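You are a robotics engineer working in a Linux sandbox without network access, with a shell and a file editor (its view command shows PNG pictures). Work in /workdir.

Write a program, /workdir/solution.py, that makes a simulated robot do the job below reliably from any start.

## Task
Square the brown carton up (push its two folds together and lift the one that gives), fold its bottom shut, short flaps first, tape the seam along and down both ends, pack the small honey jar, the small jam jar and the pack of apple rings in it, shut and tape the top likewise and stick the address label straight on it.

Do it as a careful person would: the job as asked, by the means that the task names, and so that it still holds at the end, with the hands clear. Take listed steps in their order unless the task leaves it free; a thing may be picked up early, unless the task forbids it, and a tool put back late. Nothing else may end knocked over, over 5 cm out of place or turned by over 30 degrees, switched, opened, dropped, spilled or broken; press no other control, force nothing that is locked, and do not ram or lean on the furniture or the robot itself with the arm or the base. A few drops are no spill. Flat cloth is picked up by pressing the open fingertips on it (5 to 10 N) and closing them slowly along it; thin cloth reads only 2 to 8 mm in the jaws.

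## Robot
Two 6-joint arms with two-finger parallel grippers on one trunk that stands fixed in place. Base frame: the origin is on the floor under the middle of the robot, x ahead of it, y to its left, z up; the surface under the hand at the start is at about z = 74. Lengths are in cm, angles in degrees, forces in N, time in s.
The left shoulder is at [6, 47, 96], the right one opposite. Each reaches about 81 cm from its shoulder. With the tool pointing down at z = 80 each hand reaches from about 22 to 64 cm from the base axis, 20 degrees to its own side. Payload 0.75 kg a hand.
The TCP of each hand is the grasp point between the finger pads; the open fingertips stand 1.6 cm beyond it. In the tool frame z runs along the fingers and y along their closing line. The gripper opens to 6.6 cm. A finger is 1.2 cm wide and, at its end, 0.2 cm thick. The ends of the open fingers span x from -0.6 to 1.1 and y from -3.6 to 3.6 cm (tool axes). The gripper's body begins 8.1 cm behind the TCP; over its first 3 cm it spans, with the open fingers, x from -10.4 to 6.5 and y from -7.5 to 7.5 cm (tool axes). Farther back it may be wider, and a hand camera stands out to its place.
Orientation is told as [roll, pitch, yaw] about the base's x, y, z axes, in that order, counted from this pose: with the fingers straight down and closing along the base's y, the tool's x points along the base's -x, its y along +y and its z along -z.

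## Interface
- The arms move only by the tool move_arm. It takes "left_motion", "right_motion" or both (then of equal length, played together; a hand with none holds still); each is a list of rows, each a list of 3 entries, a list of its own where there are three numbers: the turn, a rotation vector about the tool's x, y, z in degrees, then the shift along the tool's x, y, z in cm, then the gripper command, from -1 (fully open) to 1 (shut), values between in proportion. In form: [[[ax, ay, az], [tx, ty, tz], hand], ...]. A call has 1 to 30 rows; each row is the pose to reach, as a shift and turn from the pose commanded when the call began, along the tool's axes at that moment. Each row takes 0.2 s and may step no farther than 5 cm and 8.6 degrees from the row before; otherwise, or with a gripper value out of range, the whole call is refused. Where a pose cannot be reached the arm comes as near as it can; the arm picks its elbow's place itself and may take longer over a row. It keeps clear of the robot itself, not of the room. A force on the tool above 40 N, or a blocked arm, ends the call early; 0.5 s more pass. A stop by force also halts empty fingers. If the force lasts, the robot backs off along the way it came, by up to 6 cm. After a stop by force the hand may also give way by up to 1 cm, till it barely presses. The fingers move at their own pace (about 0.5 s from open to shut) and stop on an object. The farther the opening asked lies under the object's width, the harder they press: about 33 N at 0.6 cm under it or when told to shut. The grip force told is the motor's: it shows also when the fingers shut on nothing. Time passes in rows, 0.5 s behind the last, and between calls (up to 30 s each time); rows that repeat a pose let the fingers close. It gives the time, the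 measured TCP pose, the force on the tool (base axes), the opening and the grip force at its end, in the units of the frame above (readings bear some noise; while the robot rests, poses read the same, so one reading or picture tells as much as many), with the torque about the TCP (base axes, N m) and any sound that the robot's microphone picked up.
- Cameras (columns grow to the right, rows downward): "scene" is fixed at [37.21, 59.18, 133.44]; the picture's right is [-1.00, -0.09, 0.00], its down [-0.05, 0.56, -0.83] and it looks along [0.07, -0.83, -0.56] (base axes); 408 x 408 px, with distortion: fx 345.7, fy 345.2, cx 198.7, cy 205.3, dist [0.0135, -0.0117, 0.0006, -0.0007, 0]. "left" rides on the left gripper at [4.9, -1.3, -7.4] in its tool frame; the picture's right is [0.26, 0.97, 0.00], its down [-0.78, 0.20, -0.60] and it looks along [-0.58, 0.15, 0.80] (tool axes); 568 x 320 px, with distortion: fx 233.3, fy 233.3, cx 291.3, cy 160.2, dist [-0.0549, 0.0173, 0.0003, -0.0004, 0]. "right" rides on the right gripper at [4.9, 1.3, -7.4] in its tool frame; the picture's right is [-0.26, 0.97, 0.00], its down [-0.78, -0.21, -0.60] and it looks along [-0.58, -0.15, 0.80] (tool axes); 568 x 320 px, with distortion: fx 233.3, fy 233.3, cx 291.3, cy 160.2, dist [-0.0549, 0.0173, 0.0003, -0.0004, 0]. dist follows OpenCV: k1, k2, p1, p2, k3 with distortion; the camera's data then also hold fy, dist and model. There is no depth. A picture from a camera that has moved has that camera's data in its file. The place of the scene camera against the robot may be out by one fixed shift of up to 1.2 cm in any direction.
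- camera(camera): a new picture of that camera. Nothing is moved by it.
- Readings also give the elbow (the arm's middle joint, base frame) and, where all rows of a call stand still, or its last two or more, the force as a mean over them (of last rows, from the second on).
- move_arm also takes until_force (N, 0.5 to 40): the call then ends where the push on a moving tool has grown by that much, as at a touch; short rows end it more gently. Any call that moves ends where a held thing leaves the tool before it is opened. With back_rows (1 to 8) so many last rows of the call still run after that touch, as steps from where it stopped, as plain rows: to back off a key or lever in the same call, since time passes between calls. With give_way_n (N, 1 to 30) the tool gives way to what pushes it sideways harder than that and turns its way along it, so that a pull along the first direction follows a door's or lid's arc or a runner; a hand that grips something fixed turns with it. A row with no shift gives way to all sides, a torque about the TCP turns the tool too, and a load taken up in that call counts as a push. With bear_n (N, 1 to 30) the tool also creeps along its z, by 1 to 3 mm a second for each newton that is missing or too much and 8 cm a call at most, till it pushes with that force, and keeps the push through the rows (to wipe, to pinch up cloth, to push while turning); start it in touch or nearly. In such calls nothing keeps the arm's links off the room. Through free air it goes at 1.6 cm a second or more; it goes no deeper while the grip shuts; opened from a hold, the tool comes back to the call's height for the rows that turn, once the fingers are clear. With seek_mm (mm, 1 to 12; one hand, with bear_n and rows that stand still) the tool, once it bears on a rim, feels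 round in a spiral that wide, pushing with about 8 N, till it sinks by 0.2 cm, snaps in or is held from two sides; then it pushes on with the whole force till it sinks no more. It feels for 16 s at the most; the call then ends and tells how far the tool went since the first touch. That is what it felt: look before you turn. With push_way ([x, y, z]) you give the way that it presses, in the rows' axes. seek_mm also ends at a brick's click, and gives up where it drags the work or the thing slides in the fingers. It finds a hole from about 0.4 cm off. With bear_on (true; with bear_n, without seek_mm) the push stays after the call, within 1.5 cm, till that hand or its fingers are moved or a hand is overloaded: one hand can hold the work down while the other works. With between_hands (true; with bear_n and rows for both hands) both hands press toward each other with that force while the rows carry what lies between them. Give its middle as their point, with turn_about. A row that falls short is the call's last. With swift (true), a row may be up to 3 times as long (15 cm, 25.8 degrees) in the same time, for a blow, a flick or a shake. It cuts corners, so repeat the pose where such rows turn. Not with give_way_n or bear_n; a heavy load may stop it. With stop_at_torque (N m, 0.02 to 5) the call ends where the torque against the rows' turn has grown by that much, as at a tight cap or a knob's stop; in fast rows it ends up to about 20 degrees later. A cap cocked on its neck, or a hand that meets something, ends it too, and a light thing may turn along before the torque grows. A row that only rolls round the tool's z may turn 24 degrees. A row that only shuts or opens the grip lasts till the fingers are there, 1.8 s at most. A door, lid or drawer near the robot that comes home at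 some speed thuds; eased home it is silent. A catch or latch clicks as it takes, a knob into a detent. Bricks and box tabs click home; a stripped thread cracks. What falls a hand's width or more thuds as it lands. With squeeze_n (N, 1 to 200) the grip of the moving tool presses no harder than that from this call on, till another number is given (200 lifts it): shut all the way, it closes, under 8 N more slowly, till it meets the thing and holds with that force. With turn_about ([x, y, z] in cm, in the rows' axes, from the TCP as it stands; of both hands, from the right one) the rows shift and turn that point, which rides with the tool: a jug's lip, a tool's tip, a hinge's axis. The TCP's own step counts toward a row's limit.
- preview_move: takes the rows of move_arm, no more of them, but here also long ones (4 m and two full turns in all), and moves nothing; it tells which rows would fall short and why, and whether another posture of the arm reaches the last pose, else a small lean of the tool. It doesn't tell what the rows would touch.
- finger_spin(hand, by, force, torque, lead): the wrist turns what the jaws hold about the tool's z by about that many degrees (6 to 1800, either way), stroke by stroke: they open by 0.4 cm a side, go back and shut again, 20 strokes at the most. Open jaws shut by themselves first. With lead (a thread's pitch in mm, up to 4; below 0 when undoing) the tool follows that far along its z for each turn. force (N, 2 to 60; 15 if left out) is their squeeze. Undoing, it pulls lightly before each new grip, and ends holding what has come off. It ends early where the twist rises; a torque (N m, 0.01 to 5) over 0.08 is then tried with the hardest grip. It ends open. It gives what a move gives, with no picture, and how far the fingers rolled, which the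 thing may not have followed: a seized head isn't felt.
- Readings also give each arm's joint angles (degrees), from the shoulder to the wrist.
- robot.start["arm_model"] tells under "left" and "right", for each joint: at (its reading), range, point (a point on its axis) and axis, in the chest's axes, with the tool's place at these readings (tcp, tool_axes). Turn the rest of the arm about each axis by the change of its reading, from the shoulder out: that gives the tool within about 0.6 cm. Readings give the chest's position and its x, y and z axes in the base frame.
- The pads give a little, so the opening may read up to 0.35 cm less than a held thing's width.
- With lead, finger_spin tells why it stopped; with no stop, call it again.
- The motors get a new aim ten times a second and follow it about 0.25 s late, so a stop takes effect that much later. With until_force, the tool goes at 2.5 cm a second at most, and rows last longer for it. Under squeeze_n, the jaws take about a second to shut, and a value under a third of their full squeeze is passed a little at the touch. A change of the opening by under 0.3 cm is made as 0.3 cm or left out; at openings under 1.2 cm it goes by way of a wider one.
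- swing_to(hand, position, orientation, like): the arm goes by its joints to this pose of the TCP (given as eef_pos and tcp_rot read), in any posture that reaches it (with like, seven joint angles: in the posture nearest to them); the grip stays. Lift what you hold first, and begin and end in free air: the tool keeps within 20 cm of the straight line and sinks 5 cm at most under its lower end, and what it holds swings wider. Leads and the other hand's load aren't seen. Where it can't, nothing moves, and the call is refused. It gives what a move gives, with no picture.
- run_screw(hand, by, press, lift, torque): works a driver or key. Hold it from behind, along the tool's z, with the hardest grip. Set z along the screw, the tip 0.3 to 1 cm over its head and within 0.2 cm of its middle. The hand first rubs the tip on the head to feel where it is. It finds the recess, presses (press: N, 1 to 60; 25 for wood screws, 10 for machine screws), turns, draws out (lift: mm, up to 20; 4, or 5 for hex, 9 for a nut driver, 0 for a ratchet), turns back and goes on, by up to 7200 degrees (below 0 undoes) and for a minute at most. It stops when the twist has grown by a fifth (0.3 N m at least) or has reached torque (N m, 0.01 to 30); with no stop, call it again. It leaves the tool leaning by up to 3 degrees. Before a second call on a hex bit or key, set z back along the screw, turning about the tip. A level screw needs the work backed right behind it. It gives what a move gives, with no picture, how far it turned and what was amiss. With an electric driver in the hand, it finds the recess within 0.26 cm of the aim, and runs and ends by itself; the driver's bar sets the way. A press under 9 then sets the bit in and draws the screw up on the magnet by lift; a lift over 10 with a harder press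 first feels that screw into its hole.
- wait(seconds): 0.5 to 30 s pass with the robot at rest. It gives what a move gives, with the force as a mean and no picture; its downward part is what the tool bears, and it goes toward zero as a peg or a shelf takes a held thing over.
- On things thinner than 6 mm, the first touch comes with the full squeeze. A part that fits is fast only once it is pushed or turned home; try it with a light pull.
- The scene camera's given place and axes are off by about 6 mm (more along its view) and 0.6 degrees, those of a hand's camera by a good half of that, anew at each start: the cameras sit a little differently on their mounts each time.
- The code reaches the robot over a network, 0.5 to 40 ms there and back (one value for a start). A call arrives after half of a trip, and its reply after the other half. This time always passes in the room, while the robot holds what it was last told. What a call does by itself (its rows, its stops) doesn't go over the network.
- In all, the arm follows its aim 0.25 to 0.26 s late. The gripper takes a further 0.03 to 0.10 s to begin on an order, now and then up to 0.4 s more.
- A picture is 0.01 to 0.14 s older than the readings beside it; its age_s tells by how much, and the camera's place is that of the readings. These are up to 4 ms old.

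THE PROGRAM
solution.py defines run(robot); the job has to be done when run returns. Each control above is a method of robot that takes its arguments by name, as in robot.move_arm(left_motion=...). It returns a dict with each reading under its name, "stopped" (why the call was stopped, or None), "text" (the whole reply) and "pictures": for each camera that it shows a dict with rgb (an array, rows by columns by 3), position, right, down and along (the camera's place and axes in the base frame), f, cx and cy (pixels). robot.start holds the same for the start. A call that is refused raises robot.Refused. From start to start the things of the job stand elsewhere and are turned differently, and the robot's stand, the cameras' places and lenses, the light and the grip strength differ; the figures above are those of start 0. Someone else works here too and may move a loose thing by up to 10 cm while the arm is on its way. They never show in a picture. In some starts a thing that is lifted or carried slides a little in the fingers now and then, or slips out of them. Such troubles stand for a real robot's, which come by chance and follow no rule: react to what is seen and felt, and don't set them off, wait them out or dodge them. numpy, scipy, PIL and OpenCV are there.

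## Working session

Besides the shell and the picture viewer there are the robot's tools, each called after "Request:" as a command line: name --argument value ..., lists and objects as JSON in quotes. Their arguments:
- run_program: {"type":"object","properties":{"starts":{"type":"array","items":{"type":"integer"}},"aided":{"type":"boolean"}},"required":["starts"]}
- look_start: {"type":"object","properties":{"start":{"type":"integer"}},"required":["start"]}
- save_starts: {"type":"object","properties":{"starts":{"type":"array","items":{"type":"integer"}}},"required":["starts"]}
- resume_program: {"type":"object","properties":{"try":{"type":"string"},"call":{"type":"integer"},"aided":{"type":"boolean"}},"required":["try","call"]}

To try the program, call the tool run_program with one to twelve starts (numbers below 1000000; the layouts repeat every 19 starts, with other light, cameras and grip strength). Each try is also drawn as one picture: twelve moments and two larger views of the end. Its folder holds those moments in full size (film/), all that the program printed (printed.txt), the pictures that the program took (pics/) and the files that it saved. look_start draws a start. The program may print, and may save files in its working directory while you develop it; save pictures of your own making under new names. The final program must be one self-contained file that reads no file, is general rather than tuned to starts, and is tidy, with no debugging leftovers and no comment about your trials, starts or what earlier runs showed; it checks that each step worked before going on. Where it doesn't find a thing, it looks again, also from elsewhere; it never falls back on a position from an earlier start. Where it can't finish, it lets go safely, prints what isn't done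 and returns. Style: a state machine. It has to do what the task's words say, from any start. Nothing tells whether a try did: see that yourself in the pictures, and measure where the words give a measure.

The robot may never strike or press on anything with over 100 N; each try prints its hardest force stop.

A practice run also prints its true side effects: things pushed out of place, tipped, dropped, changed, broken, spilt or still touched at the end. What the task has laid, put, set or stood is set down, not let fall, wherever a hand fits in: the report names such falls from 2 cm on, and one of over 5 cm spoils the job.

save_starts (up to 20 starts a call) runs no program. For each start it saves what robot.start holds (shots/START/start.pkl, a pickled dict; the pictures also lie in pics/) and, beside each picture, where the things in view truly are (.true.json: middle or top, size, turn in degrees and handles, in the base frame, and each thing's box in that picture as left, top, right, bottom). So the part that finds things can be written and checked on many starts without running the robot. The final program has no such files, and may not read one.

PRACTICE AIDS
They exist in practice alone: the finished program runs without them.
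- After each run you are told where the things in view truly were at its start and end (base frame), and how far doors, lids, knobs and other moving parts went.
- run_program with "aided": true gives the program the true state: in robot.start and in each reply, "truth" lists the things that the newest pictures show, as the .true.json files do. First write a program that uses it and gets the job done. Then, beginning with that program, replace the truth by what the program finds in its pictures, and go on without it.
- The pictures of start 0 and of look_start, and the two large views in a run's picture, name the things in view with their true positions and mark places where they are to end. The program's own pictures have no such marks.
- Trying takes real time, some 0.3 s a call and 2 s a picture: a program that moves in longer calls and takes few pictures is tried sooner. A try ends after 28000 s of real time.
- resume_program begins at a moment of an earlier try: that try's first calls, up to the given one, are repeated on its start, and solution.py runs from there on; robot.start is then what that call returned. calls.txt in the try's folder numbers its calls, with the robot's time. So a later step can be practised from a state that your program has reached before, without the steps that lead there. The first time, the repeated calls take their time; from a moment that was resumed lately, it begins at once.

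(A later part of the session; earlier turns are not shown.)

```bash
cd /workdir/dev; cat src/a_geometry.py; cat src/c_vision.py; cat vlib.py
```

```text
"""Square up a carton, tape its bottom, pack it, tape its top and label it.

Lengths are in cm, angles in degrees and forces in N; poses are 4x4 matrices in the base frame.
The carton's frame has u along the seam, w across it and z up.
"""
import cv2
import numpy as np
from scipy.spatial.transform import Rotation

X, Y, Z = np.eye(3)
TABLE = 74.0
HANDS = ("left", "right")


# ---------------------------------------------------------------- geometry

def vec(*values):
    return np.array(values, float)


def unit(v):
    return np.asarray(v, float) / np.linalg.norm(v)


def sin(a):
    return np.sin(np.radians(a))


def cos(a):
    return np.cos(np.radians(a))


def wrap(a, period=360):
    return (a + period / 2) % period - period / 2


def heading(v):
    return np.degrees(np.arctan2(v[1], v[0]))


def rx(a):
    c, s = cos(a), sin(a)
    return np.array([[1, 0, 0], [0, c, -s], [0, s, c]])


def ry(a):
    c, s = cos(a), sin(a)
    return np.array([[c, 0, s], [0, 1, 0], [-s, 0, c]])


def rz(a):
    c, s = cos(a), sin(a)
    return np.array([[c, -s, 0], [s, c, 0], [0, 0, 1]])


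def from_rotvec(v):
    return cv2.Rodrigues(np.radians(np.asarray(v, float)))[0]


def to_rotvec(R):
    return Rotation.from_matrix(R).as_rotvec(degrees=True)


def pose(p=(0, 0, 0), R=None):
    M = np.eye(4)
    M[:3, 3] = p
    if R is not None:
        M[:3, :3] = R
    return M


def planar(x, y, yaw, z=TABLE):
    return pose((x, y, z), rz(yaw))


def twist(v):
    """The pose for three shifts and a rotation vector."""
    return pose(v[:3], from_rotvec(v[3:]))


def inverse(M):
    return pose(-M[:3, :3].T @ M[:3, 3], M[:3, :3].T)


def apply(M, points):
    return np.asarray(points, float) @ M[:3, :3].T + M[:3, 3]


def shifted(M, d):
    return pose(M[:3, 3] + d, M[:3, :3])


def backed(M, d):
    """The tool pose M drawn back along its fingers."""
    return shifted(M, -d * M[:3, 2])


def about(point, axis, angle):
    R = from_rotvec(unit(axis) * angle)
    return pose(point - R @ point, R)


def blend(A, B, s):
    turn = to_rotvec(A[:3, :3].T @ B[:3, :3])
    return pose(A[:3, 3] + (B[:3, 3] - A[:3, 3]) * s, A[:3, :3] @ from_rotvec(turn * s))


def distance(A, B):
    """Length and angle between two poses."""
    trace = np.trace(A[:3, :3].T @ B[:3, :3])
    return np.linalg.norm(A[:3, 3] - B[:3, 3]), np.degrees(np.arccos(np.clip((trace - 1) / 2, -1, 1)))


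def aim(z, x):
    """The orientation whose z lies along z and whose x lies nearest to x."""
    z = unit(z)
    x = unit(x - z * np.dot(x, z))
    return np.column_stack([x, np.cross(z, x), z])


def grid(xs, ys, zs):
    return np.array(np.meshgrid(xs, ys, zs), float).reshape(3, -1).T


# ---------------------------------------------------------------- vision

def ramp(value, zero, one):
    return np.clip((value - zero) / (one - zero), 0, 1)


class Picture:
    """An undistorted picture, with a map for each of the colours that the things have."""

    def __init__(self, eye, data, white=None):
        self.eye = eye
        self.K = np.array([[data["f"], 0, data["cx"]], [0, data.get("fy", data["f"]), data["cy"]], [0, 0, 1]])
        rgb = np.asarray(data["rgb"], np.float32)
        self.size = rgb.shape[1::-1]
        lens = np.asarray(data.get("dist", np.zeros(5)), float)
        u, v = cv2.initUndistortRectifyMap(self.K, lens, None, self.K, self.size, cv2.CV_32FC1)
        self.rgb = cv2.GaussianBlur(cv2.remap(rgb, u, v, cv2.INTER_LINEAR, borderMode=cv2.BORDER_REPLICATE), (0, 0), 0.7)
        left, _, right = np.linalg.svd(np.column_stack([data["right"], data["down"], data["along"]]))
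        self.told = pose(data["position"], left @ right)
        self.pose = self.told
        self.white = self.table_colour(white)
        self.maps = self.colour_maps()

    def table_colour(self, known):
        """The pale table gives the white balance; without enough of it in view only the exposure is renewed."""
        pixels, seen = self.project(grid(np.arange(30, 62), np.arange(-50, 40), [TABLE]))
        found = self.sample(self.rgb, pixels[seen][None])[0] if seen.any() else np.zeros((0, 3))
        if known is None:
            found = found[found.max(1) < 252]
            return np.median(found[found.min(1) >= 0.85 * np.percentile(found.min(1), 85)], axis=0)
        tint = known / known.mean()
        found = found / tint
        pale = found.mean(1)[(np.ptp(found, axis=1) < 0.12 * found.mean(1)) & (found.mean(1) > 70)]
        return tint * (np.percentile(pale, 65) if len(pale) > 40 else np.percentile(self.rgb, 95))

    def colour_maps(self):
        light = np.log(self.rgb / self.white + 0.02)
        red, yellow = light[..., 0] - light[..., 1], light[..., 1] - light[..., 2]
        level = np.exp(light).max(2)
        vivid = np.hypot(red, yellow)
        hue = np.degrees(np.arctan2(yellow, red))
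        lit = ramp(level, 0.10, 0.18)
        dark = np.maximum(1 - lit, ramp(level, 0.50, 0.40) * ramp(vivid, 0.24, 0.16))
        warm = lit * ramp(hue, 20, 32) * ramp(hue, 82, 72)
        maps = {
            "dark": dark,
            "card": warm * ramp(vivid, 0.17, 0.32),
            "orange": warm * ramp(vivid, 0.40, 0.60),
            "red": lit * ramp(red, 0.30, 0.50) * ramp(hue, 30, 18),
            "yellow": lit * ramp(yellow, 0.45, 0.70) * ramp(hue, 62, 70) * ramp(hue, 100, 92),
            "green": lit * ramp(red, -0.08, -0.20) * ramp(yellow, 0.10, 0.30),
            "blue": lit * ramp(red, -0.10, -0.25) * ramp(yellow, -0.10, -0.22),
            "cream": ramp(level, 0.45, 0.6) * ramp(yellow, 0.08, 0.15) * ramp(yellow, 0.5, 0.4) * ramp(red, 0.10, 0.05),
            "white": ramp(level, 0.50, 0.70) * ramp(vivid, 0.22, 0.12),
        }
        return {name: values.astype(np.float32) for name, values in maps.items()}

    def project(self, points, camera=None):
        """Pixels of the points, and which of them lie in the picture."""
        local = apply(inverse(self.pose if camera is None else camera), points)
        pixels = local[..., :2] / np.maximum(local[..., 2:], 0.1) * self.K[[0, 1], [0, 1]] + self.K[:2, 2]
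        return pixels, (local[..., 2] > 1) & (pixels > 3).all(-1) & (pixels < vec(*self.size) - 4).all(-1)

    def rays(self, pixels):
        flat = (pixels - self.K[:2, 2]) / self.K[[0, 1], [0, 1]]
        return np.column_stack([flat, np.ones(len(flat))]) @ self.pose[:3, :3].T

    @staticmethod
    def sample(image, pixels):
        pixels = np.clip(pixels, -9, 9999).astype(np.float32)
        return cv2.remap(image, pixels[..., 0], pixels[..., 1], cv2.INTER_LINEAR, borderMode=cv2.BORDER_REPLICATE)


class Prism:
    """A convex part of a thing: an outline drawn out along z, with sample points on its edges."""

    def __init__(self, outline, low, high, colour, spacing=0.6):
        self.colour = colour
        outline = np.asarray(outline, float)
        lower, upper = [np.column_stack([outline, np.full(len(outline), z)]) for z in (low, high)]
        sides = np.cross(np.roll(lower, -1, 0) - lower, Z)
        self.normals = np.vstack([sides / np.linalg.norm(sides, axis=1)[:, None], Z, -Z])
        self.offsets = np.r_[(self.normals[:-2] * lower).sum(1), high, -low]
        points, tangents = [], []
        for a, b in zip(np.vstack([lower, upper, lower]), np.vstack([np.roll(lower, -1, 0), np.roll(upper, -1, 0), upper])):
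            count = round(np.linalg.norm(b - a) / spacing + 0.1 * (len(outline) > 4))
            if count > 1 or len(outline) > 4:
                count = max(count, 1)
                points += [a + (b - a) * (i + 0.5) / count for i in range(count)]
                tangents += [unit(b - a)] * count
        self.points, self.tangents = np.array(points), np.array(tangents)

    def depth(self, place, origin, rays):
        """How far along each ray the part begins; infinite where the ray misses it."""
        normals = self.normals @ place[:3, :3].T
        room = self.offsets + normals @ (place[:3, 3] - origin)
        slope = rays @ normals.T
        with np.errstate(divide="ignore", invalid="ignore"):
            reach = room / slope
        enter = np.where(slope < 0, reach, 0).max(1)
        leave = np.where(slope > 0, reach, np.inf).min(1)
        return np.where(enter < leave, enter, np.inf)


def block(xs, ys, zs, colour, spacing=0.6):
    return Prism([(xs[0], ys[0]), (xs[1], ys[0]), (xs[1], ys[1]), (xs[0], ys[1])], *zs, colour, spacing)


def drum(x, y, radius, zs, colour):
    return Prism([(x + radius * cos(a), y + radius * sin(a)) for a in range(0, 360, 12)], *zs, colour)


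def outline_points(picture, parts, places):
    """The edge samples at which this picture should show one colour of the thing ending.

    Returns for each its part, its place on that part, its pixel and the outward normal there.
    """
    owner = np.concatenate([np.full(len(part.points), i) for i, part in enumerate(parts)])
    local = np.vstack([part.points for part in parts])
    world = np.vstack([apply(M, part.points) for part, M in zip(parts, places)])
    along = np.vstack([part.tangents @ M[:3, :3].T for part, M in zip(parts, places)])
    pixels, seen = picture.project(world)
    way = picture.project(world + 0.05 * along)[0] - pixels
    length = np.linalg.norm(way, axis=1)
    own = apply(inverse(picture.pose), world)[:, 2]
    seen &= length > 0.2 * 0.05 * picture.K[0, 0] / np.maximum(own, 1)
    owner, local, pixels, own = owner[seen], local[seen], pixels[seen], own[seen]
    normal = (way[seen] / length[seen, None]) @ vec([0, 1], [-1, 0])
    colours = np.array([part.colour for part in parts] + [""])

    def front(offset):
        rays = picture.rays(pixels + offset)
        depths = np.array([part.depth(M, picture.pose[:3, 3], rays) for part, M in zip(parts, places)])
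        return np.where(np.isfinite(depths.min(0)), depths.argmin(0), -1), depths.min(0)

    (a, depth_a), (b, depth_b) = front(-0.3 * normal), front(0.3 * normal)
    flip = (b == owner) & (a != owner)
    normal[flip] *= -1
    inner, outer = np.where(flip, b, a), np.where(flip, a, b)
    keep = (inner == owner) & (colours[outer] != colours[inner]) & (np.minimum(depth_a, depth_b) > own - 1.2)
    keep &= (colours[owner] != "hidden") & (colours[outer] != "hidden")
    return owner[keep], local[keep], pixels[keep], normal[keep]


def match_edges(picture, colour, pixels, normals, reach):
    """Along each normal: where the colour ends, how clearly it does, and whether that spot is open to view."""
    steps = np.arange(-reach - 4, reach + 4.1, 0.5)
    lines = pixels[:, None] + normals[:, None] * steps[:, None]
    rgb = np.log(picture.sample(picture.rgb, lines) + 20)
    change = np.zeros(lines.shape[:2])
    change[:, 1:-1] = np.linalg.norm(rgb[:, 2:] - rgb[:, :-2], axis=2)
    dark = picture.sample(picture.maps["dark"], lines)
    outside = (lines < 1).any(2) | (lines > vec(*picture.size) - 2).any(2)

    def side(values, way):
        return np.mean([np.roll(values, -way * k, 1) for k in (3, 4, 5, 6)], axis=0)

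    if colour == "plain":
        score = np.minimum(change / 0.06, 1 + change)
        blocked = np.maximum(dark, outside)
    else:
        own = picture.sample(picture.maps[colour], lines)
        score = (side(own, -1) - side(own, 1)) * (0.7 + 0.3 * np.minimum(change / 0.08, 1))
        blocked = outside * 1.0 if colour in ("white", "dark") else np.maximum(dark, outside)
    free = 1 - np.maximum(side(blocked, 1), side(blocked, -1))
    score = score * free * (abs(steps) <= reach)
    best = (score * (1 - 0.3 * (steps / reach) ** 2)).argmax(1)
    rows = np.arange(len(best))[:, None]
    near = np.clip(best[:, None] + np.arange(-3, 4), 0, len(steps) - 1)
    weight = np.maximum(change[rows, near] - 0.6 * change[rows, near].max(1, keepdims=True), 1e-9)
    offset = (weight * steps[near]).sum(1) / weight.sum(1)
    return offset, np.minimum(score[rows[:, 0], best], 1), free[:, len(steps) // 2] > 0.7


def find_edges(picture, parts, places, reach):
    owner, local, pixels, normals = outline_points(picture, parts, places)
    offset, clarity, open_view = np.zeros(len(owner)), np.zeros(len(owner)), np.zeros(len(owner), bool)
    for colour in {parts[i].colour for i in owner}:
        chosen = np.array([parts[i].colour == colour for i in owner])
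        offset[chosen], clarity[chosen], open_view[chosen] = match_edges(picture, colour, pixels[chosen], normals[chosen], reach)
    return dict(owner=owner, local=local, normals=normals, target=pixels + normals * offset[:, None],
                offset=offset, clarity=clarity, open_view=open_view)


def fit(parts, model, start, spread, pictures, cameras, reaches=(14, 9, 6, 4, 3, 3)):
    """Bring a model's outline onto the pictures.

    model(x) gives the parts' poses and cameras(x) those of the pictures; start and spread are the prior
    for x (spread may be a covariance). Returns x, its covariance and, for each picture, how many of the
    outline's samples were found and how many were open to view.
    """
    x, spread = np.array(start, float), np.asarray(spread, float)
    prior = np.linalg.inv(spread if spread.ndim == 2 else np.diag(spread ** 2))

    def misses(x, edges):
        places, out = np.array(model(x)), []
        for picture, camera, e in zip(pictures, cameras(x), edges):
            M = places[e["owner"]]
            world = np.einsum("nij,nj->ni", M[:, :3, :3], e["local"]) + M[:, :3, 3]
            out.append(((picture.project(world, camera)[0] - e["target"]) * e["normals"]).sum(1))
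        return np.concatenate(out)

    def look(reach):
        for picture, camera in zip(pictures, cameras(x)):
            picture.pose = camera
        return [find_edges(picture, parts, model(x), reach) for picture in pictures]

    for reach in reaches:
        edges = look(reach)
        trust = ramp(np.concatenate([e["clarity"] for e in edges]), 0.25, 0.6)
        miss = misses(x, edges)
        slopes = np.column_stack([(misses(x + 0.01 * d, edges) - miss) / 0.01 for d in np.eye(len(x))])
        step = np.zeros(len(x))
        for scale in np.maximum(vec(1, 0.6, 0.35, 0.25) * reach, 0.8):
            weight = trust / (1 + ((miss + slopes @ step) / scale) ** 2) ** 2 / max(2.0, reach / 2) ** 2
            information = slopes.T @ (slopes * weight[:, None]) + prior
            step = -np.linalg.solve(information, slopes.T @ (weight * miss) + prior @ (x - start))
        x += step
    support = [(int(((e["clarity"] > 0.3) & (abs(e["offset"]) < 2)).sum()), int(e["open_view"].sum())) for e in look(3)]
    return x, np.linalg.inv(information), support


# ---------------------------------------------------------------- the things

CARD = 0.35
FLAP = 7.15
HINGE = (4.8, 4.42)  # height of the long and of the short flaps' creases over the middle of the walls


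def carton_parts():
    parts = []
    for i in range(4):
        half = (10.0, 7.0)[i % 2]
        parts.append(block((-half, half), (-HINGE[i % 2], HINGE[i % 2]), (-CARD, 0), "card", 0.8))
        parts += [block((-half + (0.05, 0.39)[i % 2], half - (0.05, 0.39)[i % 2]), (0, FLAP), (-CARD / 2, CARD / 2), "card", 0.8)] * 2
    return parts


CARTON = carton_parts()


def carton_places(M, corner, upper, lower):
    """Poses of the walls and flaps. M lies in the middle of the tube with y along it, corner is the
    angle between the walls, upper and lower are the angles of the flaps toward +y and -y."""
    c, s = cos(corner), sin(corner)
    places = []
    walls = [((-7 * c, 0, -7 * s), 0), ((10, 0, 0), corner), ((7 * c, 0, 7 * s), 180), ((-10, 0, 0), 180 + corner)]
    for i, (middle, turn) in enumerate(walls):
        wall = M @ pose(middle, ry(-turn))
        places += [wall, wall @ pose((0, HINGE[i % 2], -CARD / 2), rx(upper[i])),
                   wall @ pose((0, -HINGE[i % 2], -CARD / 2), rz(180) @ rx(lower[i]))]
    return places


import sys,glob,pickle,json,os,time,warnings; warnings.simplefilter('ignore')
sys.path.insert(0,'/workdir/dev')
for f in sorted(glob.glob('/workdir/dev/src/[a-e]_*.py')): exec(compile(open(f).read(),f,'exec'))
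np.set_printoptions(precision=2,suppress=True,linewidth=170)
import lib as L
def loadlog(r): return pickle.load(open(glob.glob('/workdir/runs/%s*/log.pkl'%r)[0],'rb'))
def alltruth(log):
    d={}
    for e in log:
        for t in e['reply'].get('truth',[]): d[t['name']]=t
    return d
class TB:
    def __init__(s,tr): s.truth=list(tr.values()) if isinstance(tr,dict) else tr
def draw(p,parts,places,s=2,reach=3):
    im=cv2.resize(np.clip(255*(p.rgb[...,::-1]/255)**.8,0,255).astype('uint8'),None,fx=s,fy=s,interpolation=cv2.INTER_CUBIC)
    e=find_edges(p,parts,places,reach)
    for t,n,o,c,v in zip(e['target'],e['normals'],e['offset'],e['clarity'],e['open_view']):
        q=(t-n*o+.5)*s-.5; cv2.circle(im,(int(round(q[0])),int(round(q[1]))),1,(0,255,0) if c>.3 and abs(o)<2 else (0,0,255) if v else (255,128,0),-1)
    return im
def sheet(ims,c,name='a'):
    H=max(i.shape[0] for i in ims); W=max(i.shape[1] for i in ims)
    ims=[np.pad(i,((0,H-i.shape[0]),(0,W-i.shape[1]),(0,0))) for i in ims]; ims+=[ims[0]*0]*(-len(ims)%c)
    cv2.imwrite('/workdir/view/%s.png'%name,np.vstack([np.hstack(ims[i:i+c]) for i in range(0,len(ims),c)]))
PAL=dict(dark=(60,60,60),card=(40,90,150),orange=(0,140,255),red=(0,0,255),yellow=(0,255,255),green=(0,200,0),blue=(255,80,0),cream=(170,255,200),white=(255,255,255))
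def classes(p):
    im=np.full(p.rgb.shape,(128,0,128),float)
    for n in('white','dark','card','cream','orange','red','yellow','green','blue'):
        a=p.maps[n][...,None]; im=im*(1-a)+a*np.array(PAL[n])
    return im.astype('uint8')
```

```bash
cd /workdir/dev; cat lib.py
```

```text
import warnings; warnings.simplefilter("ignore")
import numpy as np, pickle, cv2, os, glob, copy
from scipy.spatial.transform import Rotation as Rot
np.set_printoptions(precision=2,suppress=True,linewidth=170)
R0=np.diag([-1.,1,-1])
X,Y,Z=np.eye(3)
def A(*v): return np.array(v,float)
def unit(v): v=np.asarray(v,float); return v/np.linalg.norm(v)
def rpy2R(r): return Rot.from_euler('xyz',r,degrees=True).as_matrix()@R0
def R2rpy(R): return Rot.from_matrix(R@R0).as_euler('xyz',degrees=True)
def rot(axis,deg): return Rot.from_rotvec(unit(axis)*np.radians(deg)).as_matrix()
def rv(R): return Rot.from_matrix(R).as_rotvec(degrees=True)
def Rv(v): return Rot.from_rotvec(v,degrees=True).as_matrix()
def T(p,R=None):
    M=np.eye(4); M[:3,3]=p
    if R is not None: M[:3,:3]=R
    return M
def inv(M): return T(-M[:3,:3].T@M[:3,3],M[:3,:3].T)
def ap(M,p): return np.asarray(p,float)@M[:3,:3].T+M[:3,3]
def aim(z,y=None,x=None):
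    z=unit(z)
    if y is not None:
        y=unit(np.asarray(y)-z*np.dot(y,z)); x=np.cross(y,z)
    else:
        x=unit(np.asarray(x)-z*np.dot(x,z)); y=np.cross(z,x)
    return np.column_stack([x,y,z])
def lerp(Ma,Mb,s):
    return T(Ma[:3,3]+(Mb[:3,3]-Ma[:3,3])*s, Ma[:3,:3]@Rv(rv(Ma[:3,:3].T@Mb[:3,:3])*s))
def about(point,axis,deg):
    R=rot(axis,deg); return T(point-R@point,R)
def shift(M,d): M=M.copy(); M[:3,3]+=d; return M
def ortho(R):
    u,s,vt=np.linalg.svd(R); return u@vt

def rx(a): c,s=np.cos(np.radians(a)),np.sin(np.radians(a)); return np.array([[1,0,0],[0,c,-s],[0,s,c]])
def ry(a): c,s=np.cos(np.radians(a)),np.sin(np.radians(a)); return np.array([[c,0,s],[0,1,0],[-s,0,c]])
def rz(a): c,s=np.cos(np.radians(a)),np.sin(np.radians(a)); return np.array([[c,-s,0],[s,c,0],[0,0,1]])
def wrap(a): return (a+180)%360-180
RT=ry(-90)@R0
class Kin:
    L1,L2,L3,BEND=30.585,30.0,19.972,11.225
    rng=np.array([[-175,175],[-104,70],[2,178],[-175,175],[-105,126],[-175,175.]])
    def __init__(s,h):
        s.sh=A(6,47 if h=='left' else -47,96); s.sg=A(-1,1,1,-1,1,-1) if h=='left' else np.ones(6)
    def chain(s,q):
        R1=rz(q[0]); el=s.sh+R1@ry(q[1]+s.BEND)@Z*s.L1; R3=R1@ry(q[1]+q[2]-90); wr=el+R3[:,0]*s.L2
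        R4=R3@rx(q[3]); R5=R4@ry(q[4]); R=R5@rx(q[5])@RT
        return T(wr+R[:,2]*s.L3,R),np.array([s.sh,s.sh,el,wr,wr,wr]),np.array([Z,R1[:,1],R1[:,1],R3[:,0],R4[:,1],R5[:,0]])
    def fk(s,q): return s.chain(q)[0]
    def jac(s,q,at=None):
        M,p,a=s.chain(q)
        return np.vstack([np.cross(a,(M[:3,3] if at is None else at)-p).T/100,a.T])
    def ik(s,M,near=None):
        d=M[:3,3]-M[:3,2]*s.L3-s.sh; D=np.linalg.norm(d)
        if D>s.L1+s.L2-.02: return None
        q1=np.degrees(np.arctan2(d[1],d[0])); dip=np.degrees(np.arctan2(np.hypot(d[0],d[1]),d[2]))
        a=np.degrees(np.arccos((s.L1**2+D*D-s.L2**2)/(2*s.L1*D))); c=np.degrees(np.arccos((s.L2**2+D*D-s.L1**2)/(2*s.L2*D)))
        q2=dip-a-s.BEND; q3=dip+c-q2
        W=(rz(q1)@ry(q2+q3-90)).T@M[:3,:3]@RT.T
        q5=np.degrees(np.arccos(np.clip(W[0,0],-1,1))); q4=np.degrees(np.arctan2(W[1,0],-W[2,0])); q6=np.degrees(np.arctan2(W[0,1],W[0,2]))
        q=A(q1,q2,q3,q4,q5,q6)
        if near is None: return q
        opts=[q,A(q1,q2,q3,q4+180,-q5,q6+180)]
        opts=[near+wrap(o-near) for o in opts]
        return min(opts,key=lambda o:np.abs(o-near).sum())
    def margin(s,q):
        if q is None: return -99
        m=np.minimum(q-s.rng[:,0],s.rng[:,1]-q); m[2]=min(m[2],q[2]-22)
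        return m.min()
MID=A(0,-1.03,-.33,0,0,0); PLAY=A(.17,1.0,.45,.28,.3,.22); STIFF=A(2.9,4.3,3.6,1.15,1.8,.38)

CAMT={}
for h,sg in (('left',-1),('right',1)):
    CAMT[h]=T([4.9,1.3*sg,-7.4],ortho(np.array([[-0.26*sg,0.97,0],[-0.78,-0.205*sg,-0.6],[-0.58,-0.15*sg,0.8]]).T))

class Cam:
    def __init__(s,p):
        s.rgb=p.get('rgb'); s.M=T(p['position'],ortho(np.column_stack([p['right'],p['down'],p['along']])))
        s.K=np.array([[p['f'],0,p['cx']],[0,p.get('fy',p['f']),p['cy']],[0,0,1.]]); s.dist=np.array(p.get('dist',np.zeros(5)),float)
    def proj(s,P,M=None):
        c=ap(inv(s.M if M is None else M),np.atleast_2d(P))
        x,y=c[:,0]/c[:,2],c[:,1]/c[:,2]; r2=np.minimum(x*x+y*y,3); k1,k2,p1,p2,k3=s.dist
        g=1+k1*r2+k2*r2**2+k3*r2**3
        xd=x*g+2*p1*x*y+p2*(r2+2*x*x); yd=y*g+p1*(r2+2*y*y)+2*p2*x*y
        return np.column_stack([s.K[0,0]*xd+s.K[0,2],s.K[1,1]*yd+s.K[1,2]])
    def rays(s,uv):
        n=cv2.undistortPointsIter(np.atleast_2d(np.asarray(uv,float)).reshape(-1,1,2),s.K,s.dist,None,None,(3,30,1e-9)).reshape(-1,2)
        return np.column_stack([n,np.ones(len(n))])@s.M[:3,:3].T
    def onz(s,uv,z):
        d=s.rays(uv); o=s.M[:3,3]
        return o+d*((z-o[2])/d[:,2])[:,None]

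class Bot:
    wide=150
    def __init__(s,robot,state=None):
        s.r=robot; s.last=robot.start; s.log=[]; s.n=0; s.truth=robot.start.get('truth')
        s.kin={h:Kin(h) for h in ('left','right')}
        if state:
            run,n=state; e=[e for e in pickle.load(open(glob.glob('/workdir/runs/%s*/log.pkl'%run)[0],'rb')) if e['n']==n][0]
            s.last=e['last']; s.cmd=e['cmd']; s.g=e['g']; s.goal=e['goal']; s.load=e['load']; s.dir=e['dir']; s.n=n; s.mem=e.get('mem',{}); s.truth=s.truth or e['reply'].get('truth')
        else:
            s.cmd={h:s.meas(h) for h in s.kin}; s.goal=dict(s.cmd); s.g={h:-1. for h in s.cmd}; s.load={h:np.zeros(6) for h in s.cmd}; s.dir={h:np.zeros(6) for h in s.cmd}; s.mem={}
    def meas(s,h): return T(s.last[h+'_eef_pos'],rpy2R(s.last[h+'_tcp_rot']))
    def q(s,h):
        q=np.array(s.last[h+'_joint angles'])[[0,1,3,4,5,6]]*s.kin[h].sg
        f=s.kin[h].ik(s.meas(h),q)
        return q if f is None or abs(f-q).max()>1 else f
    def note(s,kind,r,**k):
        s.n+=1
        if 'clock' in r and 'left_eef_pos' in r: s.last=r
        if 'truth' in r: s.truth=r['truth']
        s.log.append(copy.deepcopy(dict(kind=kind,n=s.n,reply={a:b for a,b in r.items() if a not in('text',)},last={a:b for a,b in s.last.items() if a not in('text','pictures','truth')},cmd=s.cmd,g=s.g,goal=s.goal,load=s.load,dir=s.dir,mem=s.mem,**k)))
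        extra=[l for l in r['text'].split('\n') if not l.startswith(('clock','left_','right_','chest','left joints','right joints','taken','stops so far'))]
        if extra: print('   !!',s.n,kind,' | '.join(extra)[:s.wide])
    def save(s): pickle.dump(s.log,open('log.pkl','wb'))
    def swing(s,h,M,like=None):
        k={} if like is None else dict(like=[float(v) for v in np.insert(like*s.kin[h].sg,2,0)])
        r=s.r.swing_to(hand=h,position=M[:3,3].tolist(),orientation=R2rpy(M[:3,:3]).tolist(),**k)
        s.cmd[h]=M.copy(); s.goal[h]=M.copy(); s.note('swing',r); return r
    def sync(s):
        for h in s.cmd: s.swing(h,s.meas(h))
    def path(s,step=2.5,turn=6.0,hold=0,gl=None,gr=None,left=None,right=None,fl=None,fr=None,**kw):
        """left/right: wanted actual poses. fl/fr: wrench (or list per waypoint) the tool shall exert (N, Nm), base axes"""
        ways={h:([w] if isinstance(w,np.ndarray) and w.ndim==2 else list(w)) for h,w in (('left',left),('right',right)) if w is not None}
        gs={}
        for h,g,f in(('left',gl,fl),('right',gr,fr)):
            if g is not None and np.ndim(g): gs[h]=[s.g[h]]+list(g); s.g[h]=g[-1]
            elif g is not None: s.g[h]=g
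            if g is not None or f is not None: ways.setdefault(h,None)
        n=max([len(w) for w in ways.values() if w]+[1]); loads={}
        for h in ways:
            if not ways[h]: ways[h]=[s.goal[h]]
            ways[h]=ways[h]+[ways[h][-1]]*(n-len(ways[h]))
            f={'left':fl,'right':fr}[h]
            f=np.atleast_2d(s.load[h] if f is None else np.array(f,float))
            if f.shape[1]==1: f=np.zeros((1,3))
            f=np.pad(f,((0,0),(0,6-f.shape[1]))); loads[h]=list(f)+[f[-1]]*(n-len(f))
        want={h:[] for h in ways}; prev={h:(s.goal[h],s.load[h]) for h in ways}; par=[]
        for i in range(n):
            m=1
            for h in ways:
                D=inv(prev[h][0])@ways[h][i]
                m=max(m,int(np.ceil(np.linalg.norm(D[:3,3])/step-1e-6)),int(np.ceil(np.linalg.norm(rv(D[:3,:3]))/turn-1e-6)),int(np.ceil(np.linalg.norm(loads[h][i]-prev[h][1])/2)))
            par+=[i+(j+1)/m for j in range(m)]
            for h in ways:
                want[h]+=[(lerp(prev[h][0],ways[h][i],(j+1)/m),prev[h][1]+(loads[h][i]-prev[h][1])*(j+1)/m) for j in range(m)]; prev[h]=(ways[h][i],loads[h][i])
        rows={}
        for h in ways:
            k=s.kin[h]; q=s.q(h); rows[h]=[]; d=s.dir[h].copy()
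            for M,f in want[h]:
                qn=k.ik(M,q)
                if qn is None or k.margin(qn)<-15 or (qn<k.rng[:,0]).any() or (qn>k.rng[:,1]).any(): raise RuntimeError('unreachable %s %s %s'%(h,M[:3,3],qn))
                mv=np.abs(qn-q)>.06; d=np.where(mv,np.sign(qn-q),d); q=np.where(mv,qn,q)
                qc=qn+MID+PLAY*d+k.jac(qn).T@f/STIFF
                rows[h].append(k.fk(np.clip(qc,k.rng[:,0]+.1,k.rng[:,1]-.1)))
            s.dir[h]=d; s.goal[h],s.load[h]=want[h][-1]
        out={h:[] for h in ways}; prev={h:s.cmd[h] for h in ways}; par2=[]
        for i in range(len(next(iter(rows.values())))):
            m=1
            for h in ways:
                D=inv(prev[h])@rows[h][i]; m=max(m,int(np.ceil(np.linalg.norm(D[:3,3])/4.9)),int(np.ceil(np.linalg.norm(rv(D[:3,:3]))/8.4)))
            par2+=[par[i]]*m
            for h in ways: out[h]+=[lerp(prev[h],rows[h][i],(j+1)/m) for j in range(m)]; prev[h]=rows[h][i]
        rows=out
        for h in ways: rows[h]+=[rows[h][-1]]*hold
        N=len(next(iter(rows.values()))); par2+=[par2[-1]]*hold
        G={h:np.interp(par2,range(len(gs[h])),gs[h]) if h in gs else [s.g[h]]*N for h in ways}
        for a in range(0,N,30):
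            args={}
            for h in ways:
                Ci=inv(s.cmd[h]); args[h+'_motion']=[[rv((Ci@M)[:3,:3]).tolist(),(Ci@M)[:3,3].tolist(),float(g)] for M,g in zip(rows[h][a:a+30],G[h][a:a+30])]
            r=s.r.move_arm(**args,**kw)
            for h in ways: s.cmd[h]=rows[h][a:a+30][-1].copy()
            s.last=r
            for h in ways:
                if r['stopped'] or ' hand out of reach' in r['text']: s.cmd[h]=s.meas(h); s.goal[h]=s.meas(h); s.load[h]=np.zeros(6)
            s.note('move',r)
            if r['stopped']: break
        return r
    def go(s,h,M=None,g=None,f=None,**kw):
        return s.path(**{h:M,'g'+h[0]:g,'f'+h[0]:f},**kw)
    def grip(s,h,g,**kw): return s.path(**{'g'+h[0]:g},**kw)
    def pic(s,c,tag=None):
        r=s.r.camera(camera=c); s.note('pic',r,cam=c,tag=tag)
        p=r['pictures'][c]
        cv2.imwrite('p%03d_%s_%s.png'%(s.n,c,tag or ''),p['rgb'][...,::-1])
        return Cam(p)
    def wait(s,t): r=s.r.wait(seconds=t); s.note('wait',r); return r
    def thing(s,name):
        for t in s.truth or []:
            if t['name']==name: return t
    def show(s,h,tag=''):
        m=s.meas(h);c=s.goal[h]
        f=lambda v,d=1:','.join('%.*f'%(d,x) for x in v)
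        print(s.n,tag,h[0].upper(),'p',f(m[:3,3]),'e',f(m[:3,3]-c[:3,3]),'r',f(rv(m[:3,:3]@c[:3,:3].T),0),'F',f(s.last[h+'_force'],0),'g%.1f'%s.last[h+'_finger_gap'],'q',f(s.q(h),0))
def look_pose(h,eye,target,down):
    z=unit(np.asarray(target,float)-eye); y=unit(np.asarray(down)-z*np.dot(down,z))
    return T(eye,np.column_stack([np.cross(y,z),y,z]))@inv(CAMT[h])
def body_points():
    pts=[[0,0,1.6],[0,3.6,1.6],[0,-3.6,1.6]]
    for x in(-10.4,6.5):
        for y in(-7.5,7.5):
            for z in(-8.1,-11.1): pts.append([x,y,z])
    pts+= [[0,0,-20]]
    return np.array(pts,float)
def cstate(b,tag='',pr=True):
    tr={t['name'][13:]:t for t in b.truth if t['name'].startswith('brown carton')}
    s=' '.join('%s%s=%.0f'%(n.split()[0][0].upper(),n.split()[1][0],t['now']) for n,t in sorted(tr.items(),key=lambda x:x[0].split()[1:]+x[0].split()[:1]) if 'now' in t)
    c=tr.get('')
    if pr: print(b.n,tag,'t=%.0f'%b.last['clock'],s,(c['centre'],c['yaw'],c['tilt']) if c else '',tr['inside']['top'] if 'inside' in tr else '')
    return tr
def flat_frame(b):
    t=b.thing('brown carton inside'); y=np.radians(t['yaw'])
    u=A(np.cos(y),np.sin(y),0); v=np.cross(Z,u); o=np.array(t['top'])+4.2*v; o[2]=74
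    return T(o,np.column_stack([u,v,Z]))
def tip(p,R,d=1.4): return T(np.asarray(p)-R[:,2]*d,R)
def frame_of(t,key='centre'): return T(t[key],rz(t['yaw']))
def kabsch(a,b):
    a,b=np.array(a),np.array(b); ma,mb=a.mean(0),b.mean(0); u,s,vt=np.linalg.svd((b-mb).T@(a-ma)); R=u@np.diag([1,1,np.linalg.det(u@vt)])@vt
    return T(mb-R@ma,R)
def walls(th):
    """wall frames in the box frame (centre of the tube): x along the wall, y = v, z inward"""
    c,s=np.cos(np.radians(th)),np.sin(np.radians(th)); out={}
    for n,mid,d in(('front',A(-7*c,0,-7*s),X),('right',A(10,0,0),A(c,0,s)),('back',A(7*c,0,7*s),-X),('left',A(-10,0,0),-A(c,0,s))):
        z=np.cross(d,Y); out[n]=T(mid-.175*z,np.column_stack([d,Y,z]))
    return out
def box_truth(b):
    tr=cstate(b,pr=False); th=[tr[k]['now'] for k in('left wall','right wall') if k in tr]+[180-tr[k]['now'] for k in('back wall',) if k in tr]
    th=th[0] if th else 90; W=walls(th); a=[];p=[]
    for n,t in tr.items():
        w=n.split()
        if n=='': a.append(W['front'][:3,3]); p.append(t['centre'])
        elif n.endswith('wall'): a.append(W[w[0]][:3,3]); p.append(t['centre'])
        elif n.endswith('flap'):
            sg=1 if w[1]=='top' else -1; h=4.8 if w[0] in('front','back') else 4.42; f=np.radians(t['now'])
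            a+=[ap(W[w[0]],[0,sg*(h+3.58*np.cos(f)),3.58*np.sin(f)]),ap(W[w[0]],[0,sg*h,0])]; p+=[t['centre'],t['pivot']]
    if len(a)<4: return None,th
    return kabsch(a,p),th
def bshow(b,tag=''):
    B,th=box_truth(b); tr=cstate(b,pr=False)
    s=' '.join('%s%s=%.0f'%(n[0].upper(),n.split()[1][0],t['now']) for n,t in sorted(tr.items(),key=lambda x:x[0].split()[1:]+x[0].split()[:1]) if n.endswith('flap'))
    print(b.n,tag,'th%.0f'%th,s,*(() if B is None else (np.round(B[:3,3],1),'u',B[:3,0],'v',B[:3,1])))
    return B

def sc(a): return np.sin(np.radians(a)),np.cos(np.radians(a))
def rim(b,tag):
    b.pic('scene'); B=bshow(b,tag); u=unit(B[:3,0]*A(1,1,0)); u=u*np.sign(u@A(1,-1,0))
    return T(B[:3,3]+Z*4.8,np.column_stack([u,np.cross(Z,u),Z]))
def DRY(b): return type(b.r).__name__=='Fake'
def branch(b,h,way):
    k=b.kin[h]; q0=k.ik(way[0]); best=None
    if q0 is None: raise RuntimeError('unreachable %s'%way[0][:3,3])
    for q in(q0,wrap(q0*A(1,1,1,1,-1,1)+A(0,0,0,180,0,180))):
        p=q; m=k.margin(q)
        for Ma,Mb in zip(way,way[1:]):
            for s in np.linspace(0,1,7)[1:]:
                p=k.ik(lerp(Ma,Mb,s),p); m=min(m,k.margin(p))
                if p is None: raise RuntimeError('unreachable %s'%Mb[:3,3])
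        c=min(m,5)*100+min(m,30)*10-abs(q-b.q(h)).sum()
        if best is None or c>best[0]: best=c,q
    return best[1]
def jump(b,h,way):
    b.swing(h,way[0],like=branch(b,h,way))

def grid(xs,ys,zs): return np.array(np.meshgrid(xs,ys,zs)).reshape(3,-1).T
def hand_points(gap):
    L=np.linspace; P=[grid([-2.3,0,2.3],L(-7.5,7.5,11),[-8.1,-11]),grid([4.3,6.6],[-2.6,0,2.6],[-7.7,-10.2]),grid([-3.5,3.5],[-3,3],[-13,-16,-20])]
    P+=[grid([x],[-3,0,3],[z]) for x,z in((-5,-13),(-7,-12.5),(-8.7,-11.5),(-10.4,-10.5),(-11.7,-11.7),(-13,-13),(-12,-15.5))]
    for d in(0,1,2,3,4.5,6,7.4,9):
        e=min(d,7.4); P.append(grid([-.6-.324*e,0,.6+.324*e],A(-1,1)*(gap/2+.2+.306*e),[1.6-d]))
    return np.vstack(P)
def boxdist(P,M,half):
    d=np.abs(ap(inv(M),P))-half
    return np.linalg.norm(np.maximum(d,0),axis=-1)+np.minimum(d.max(-1),0)
```

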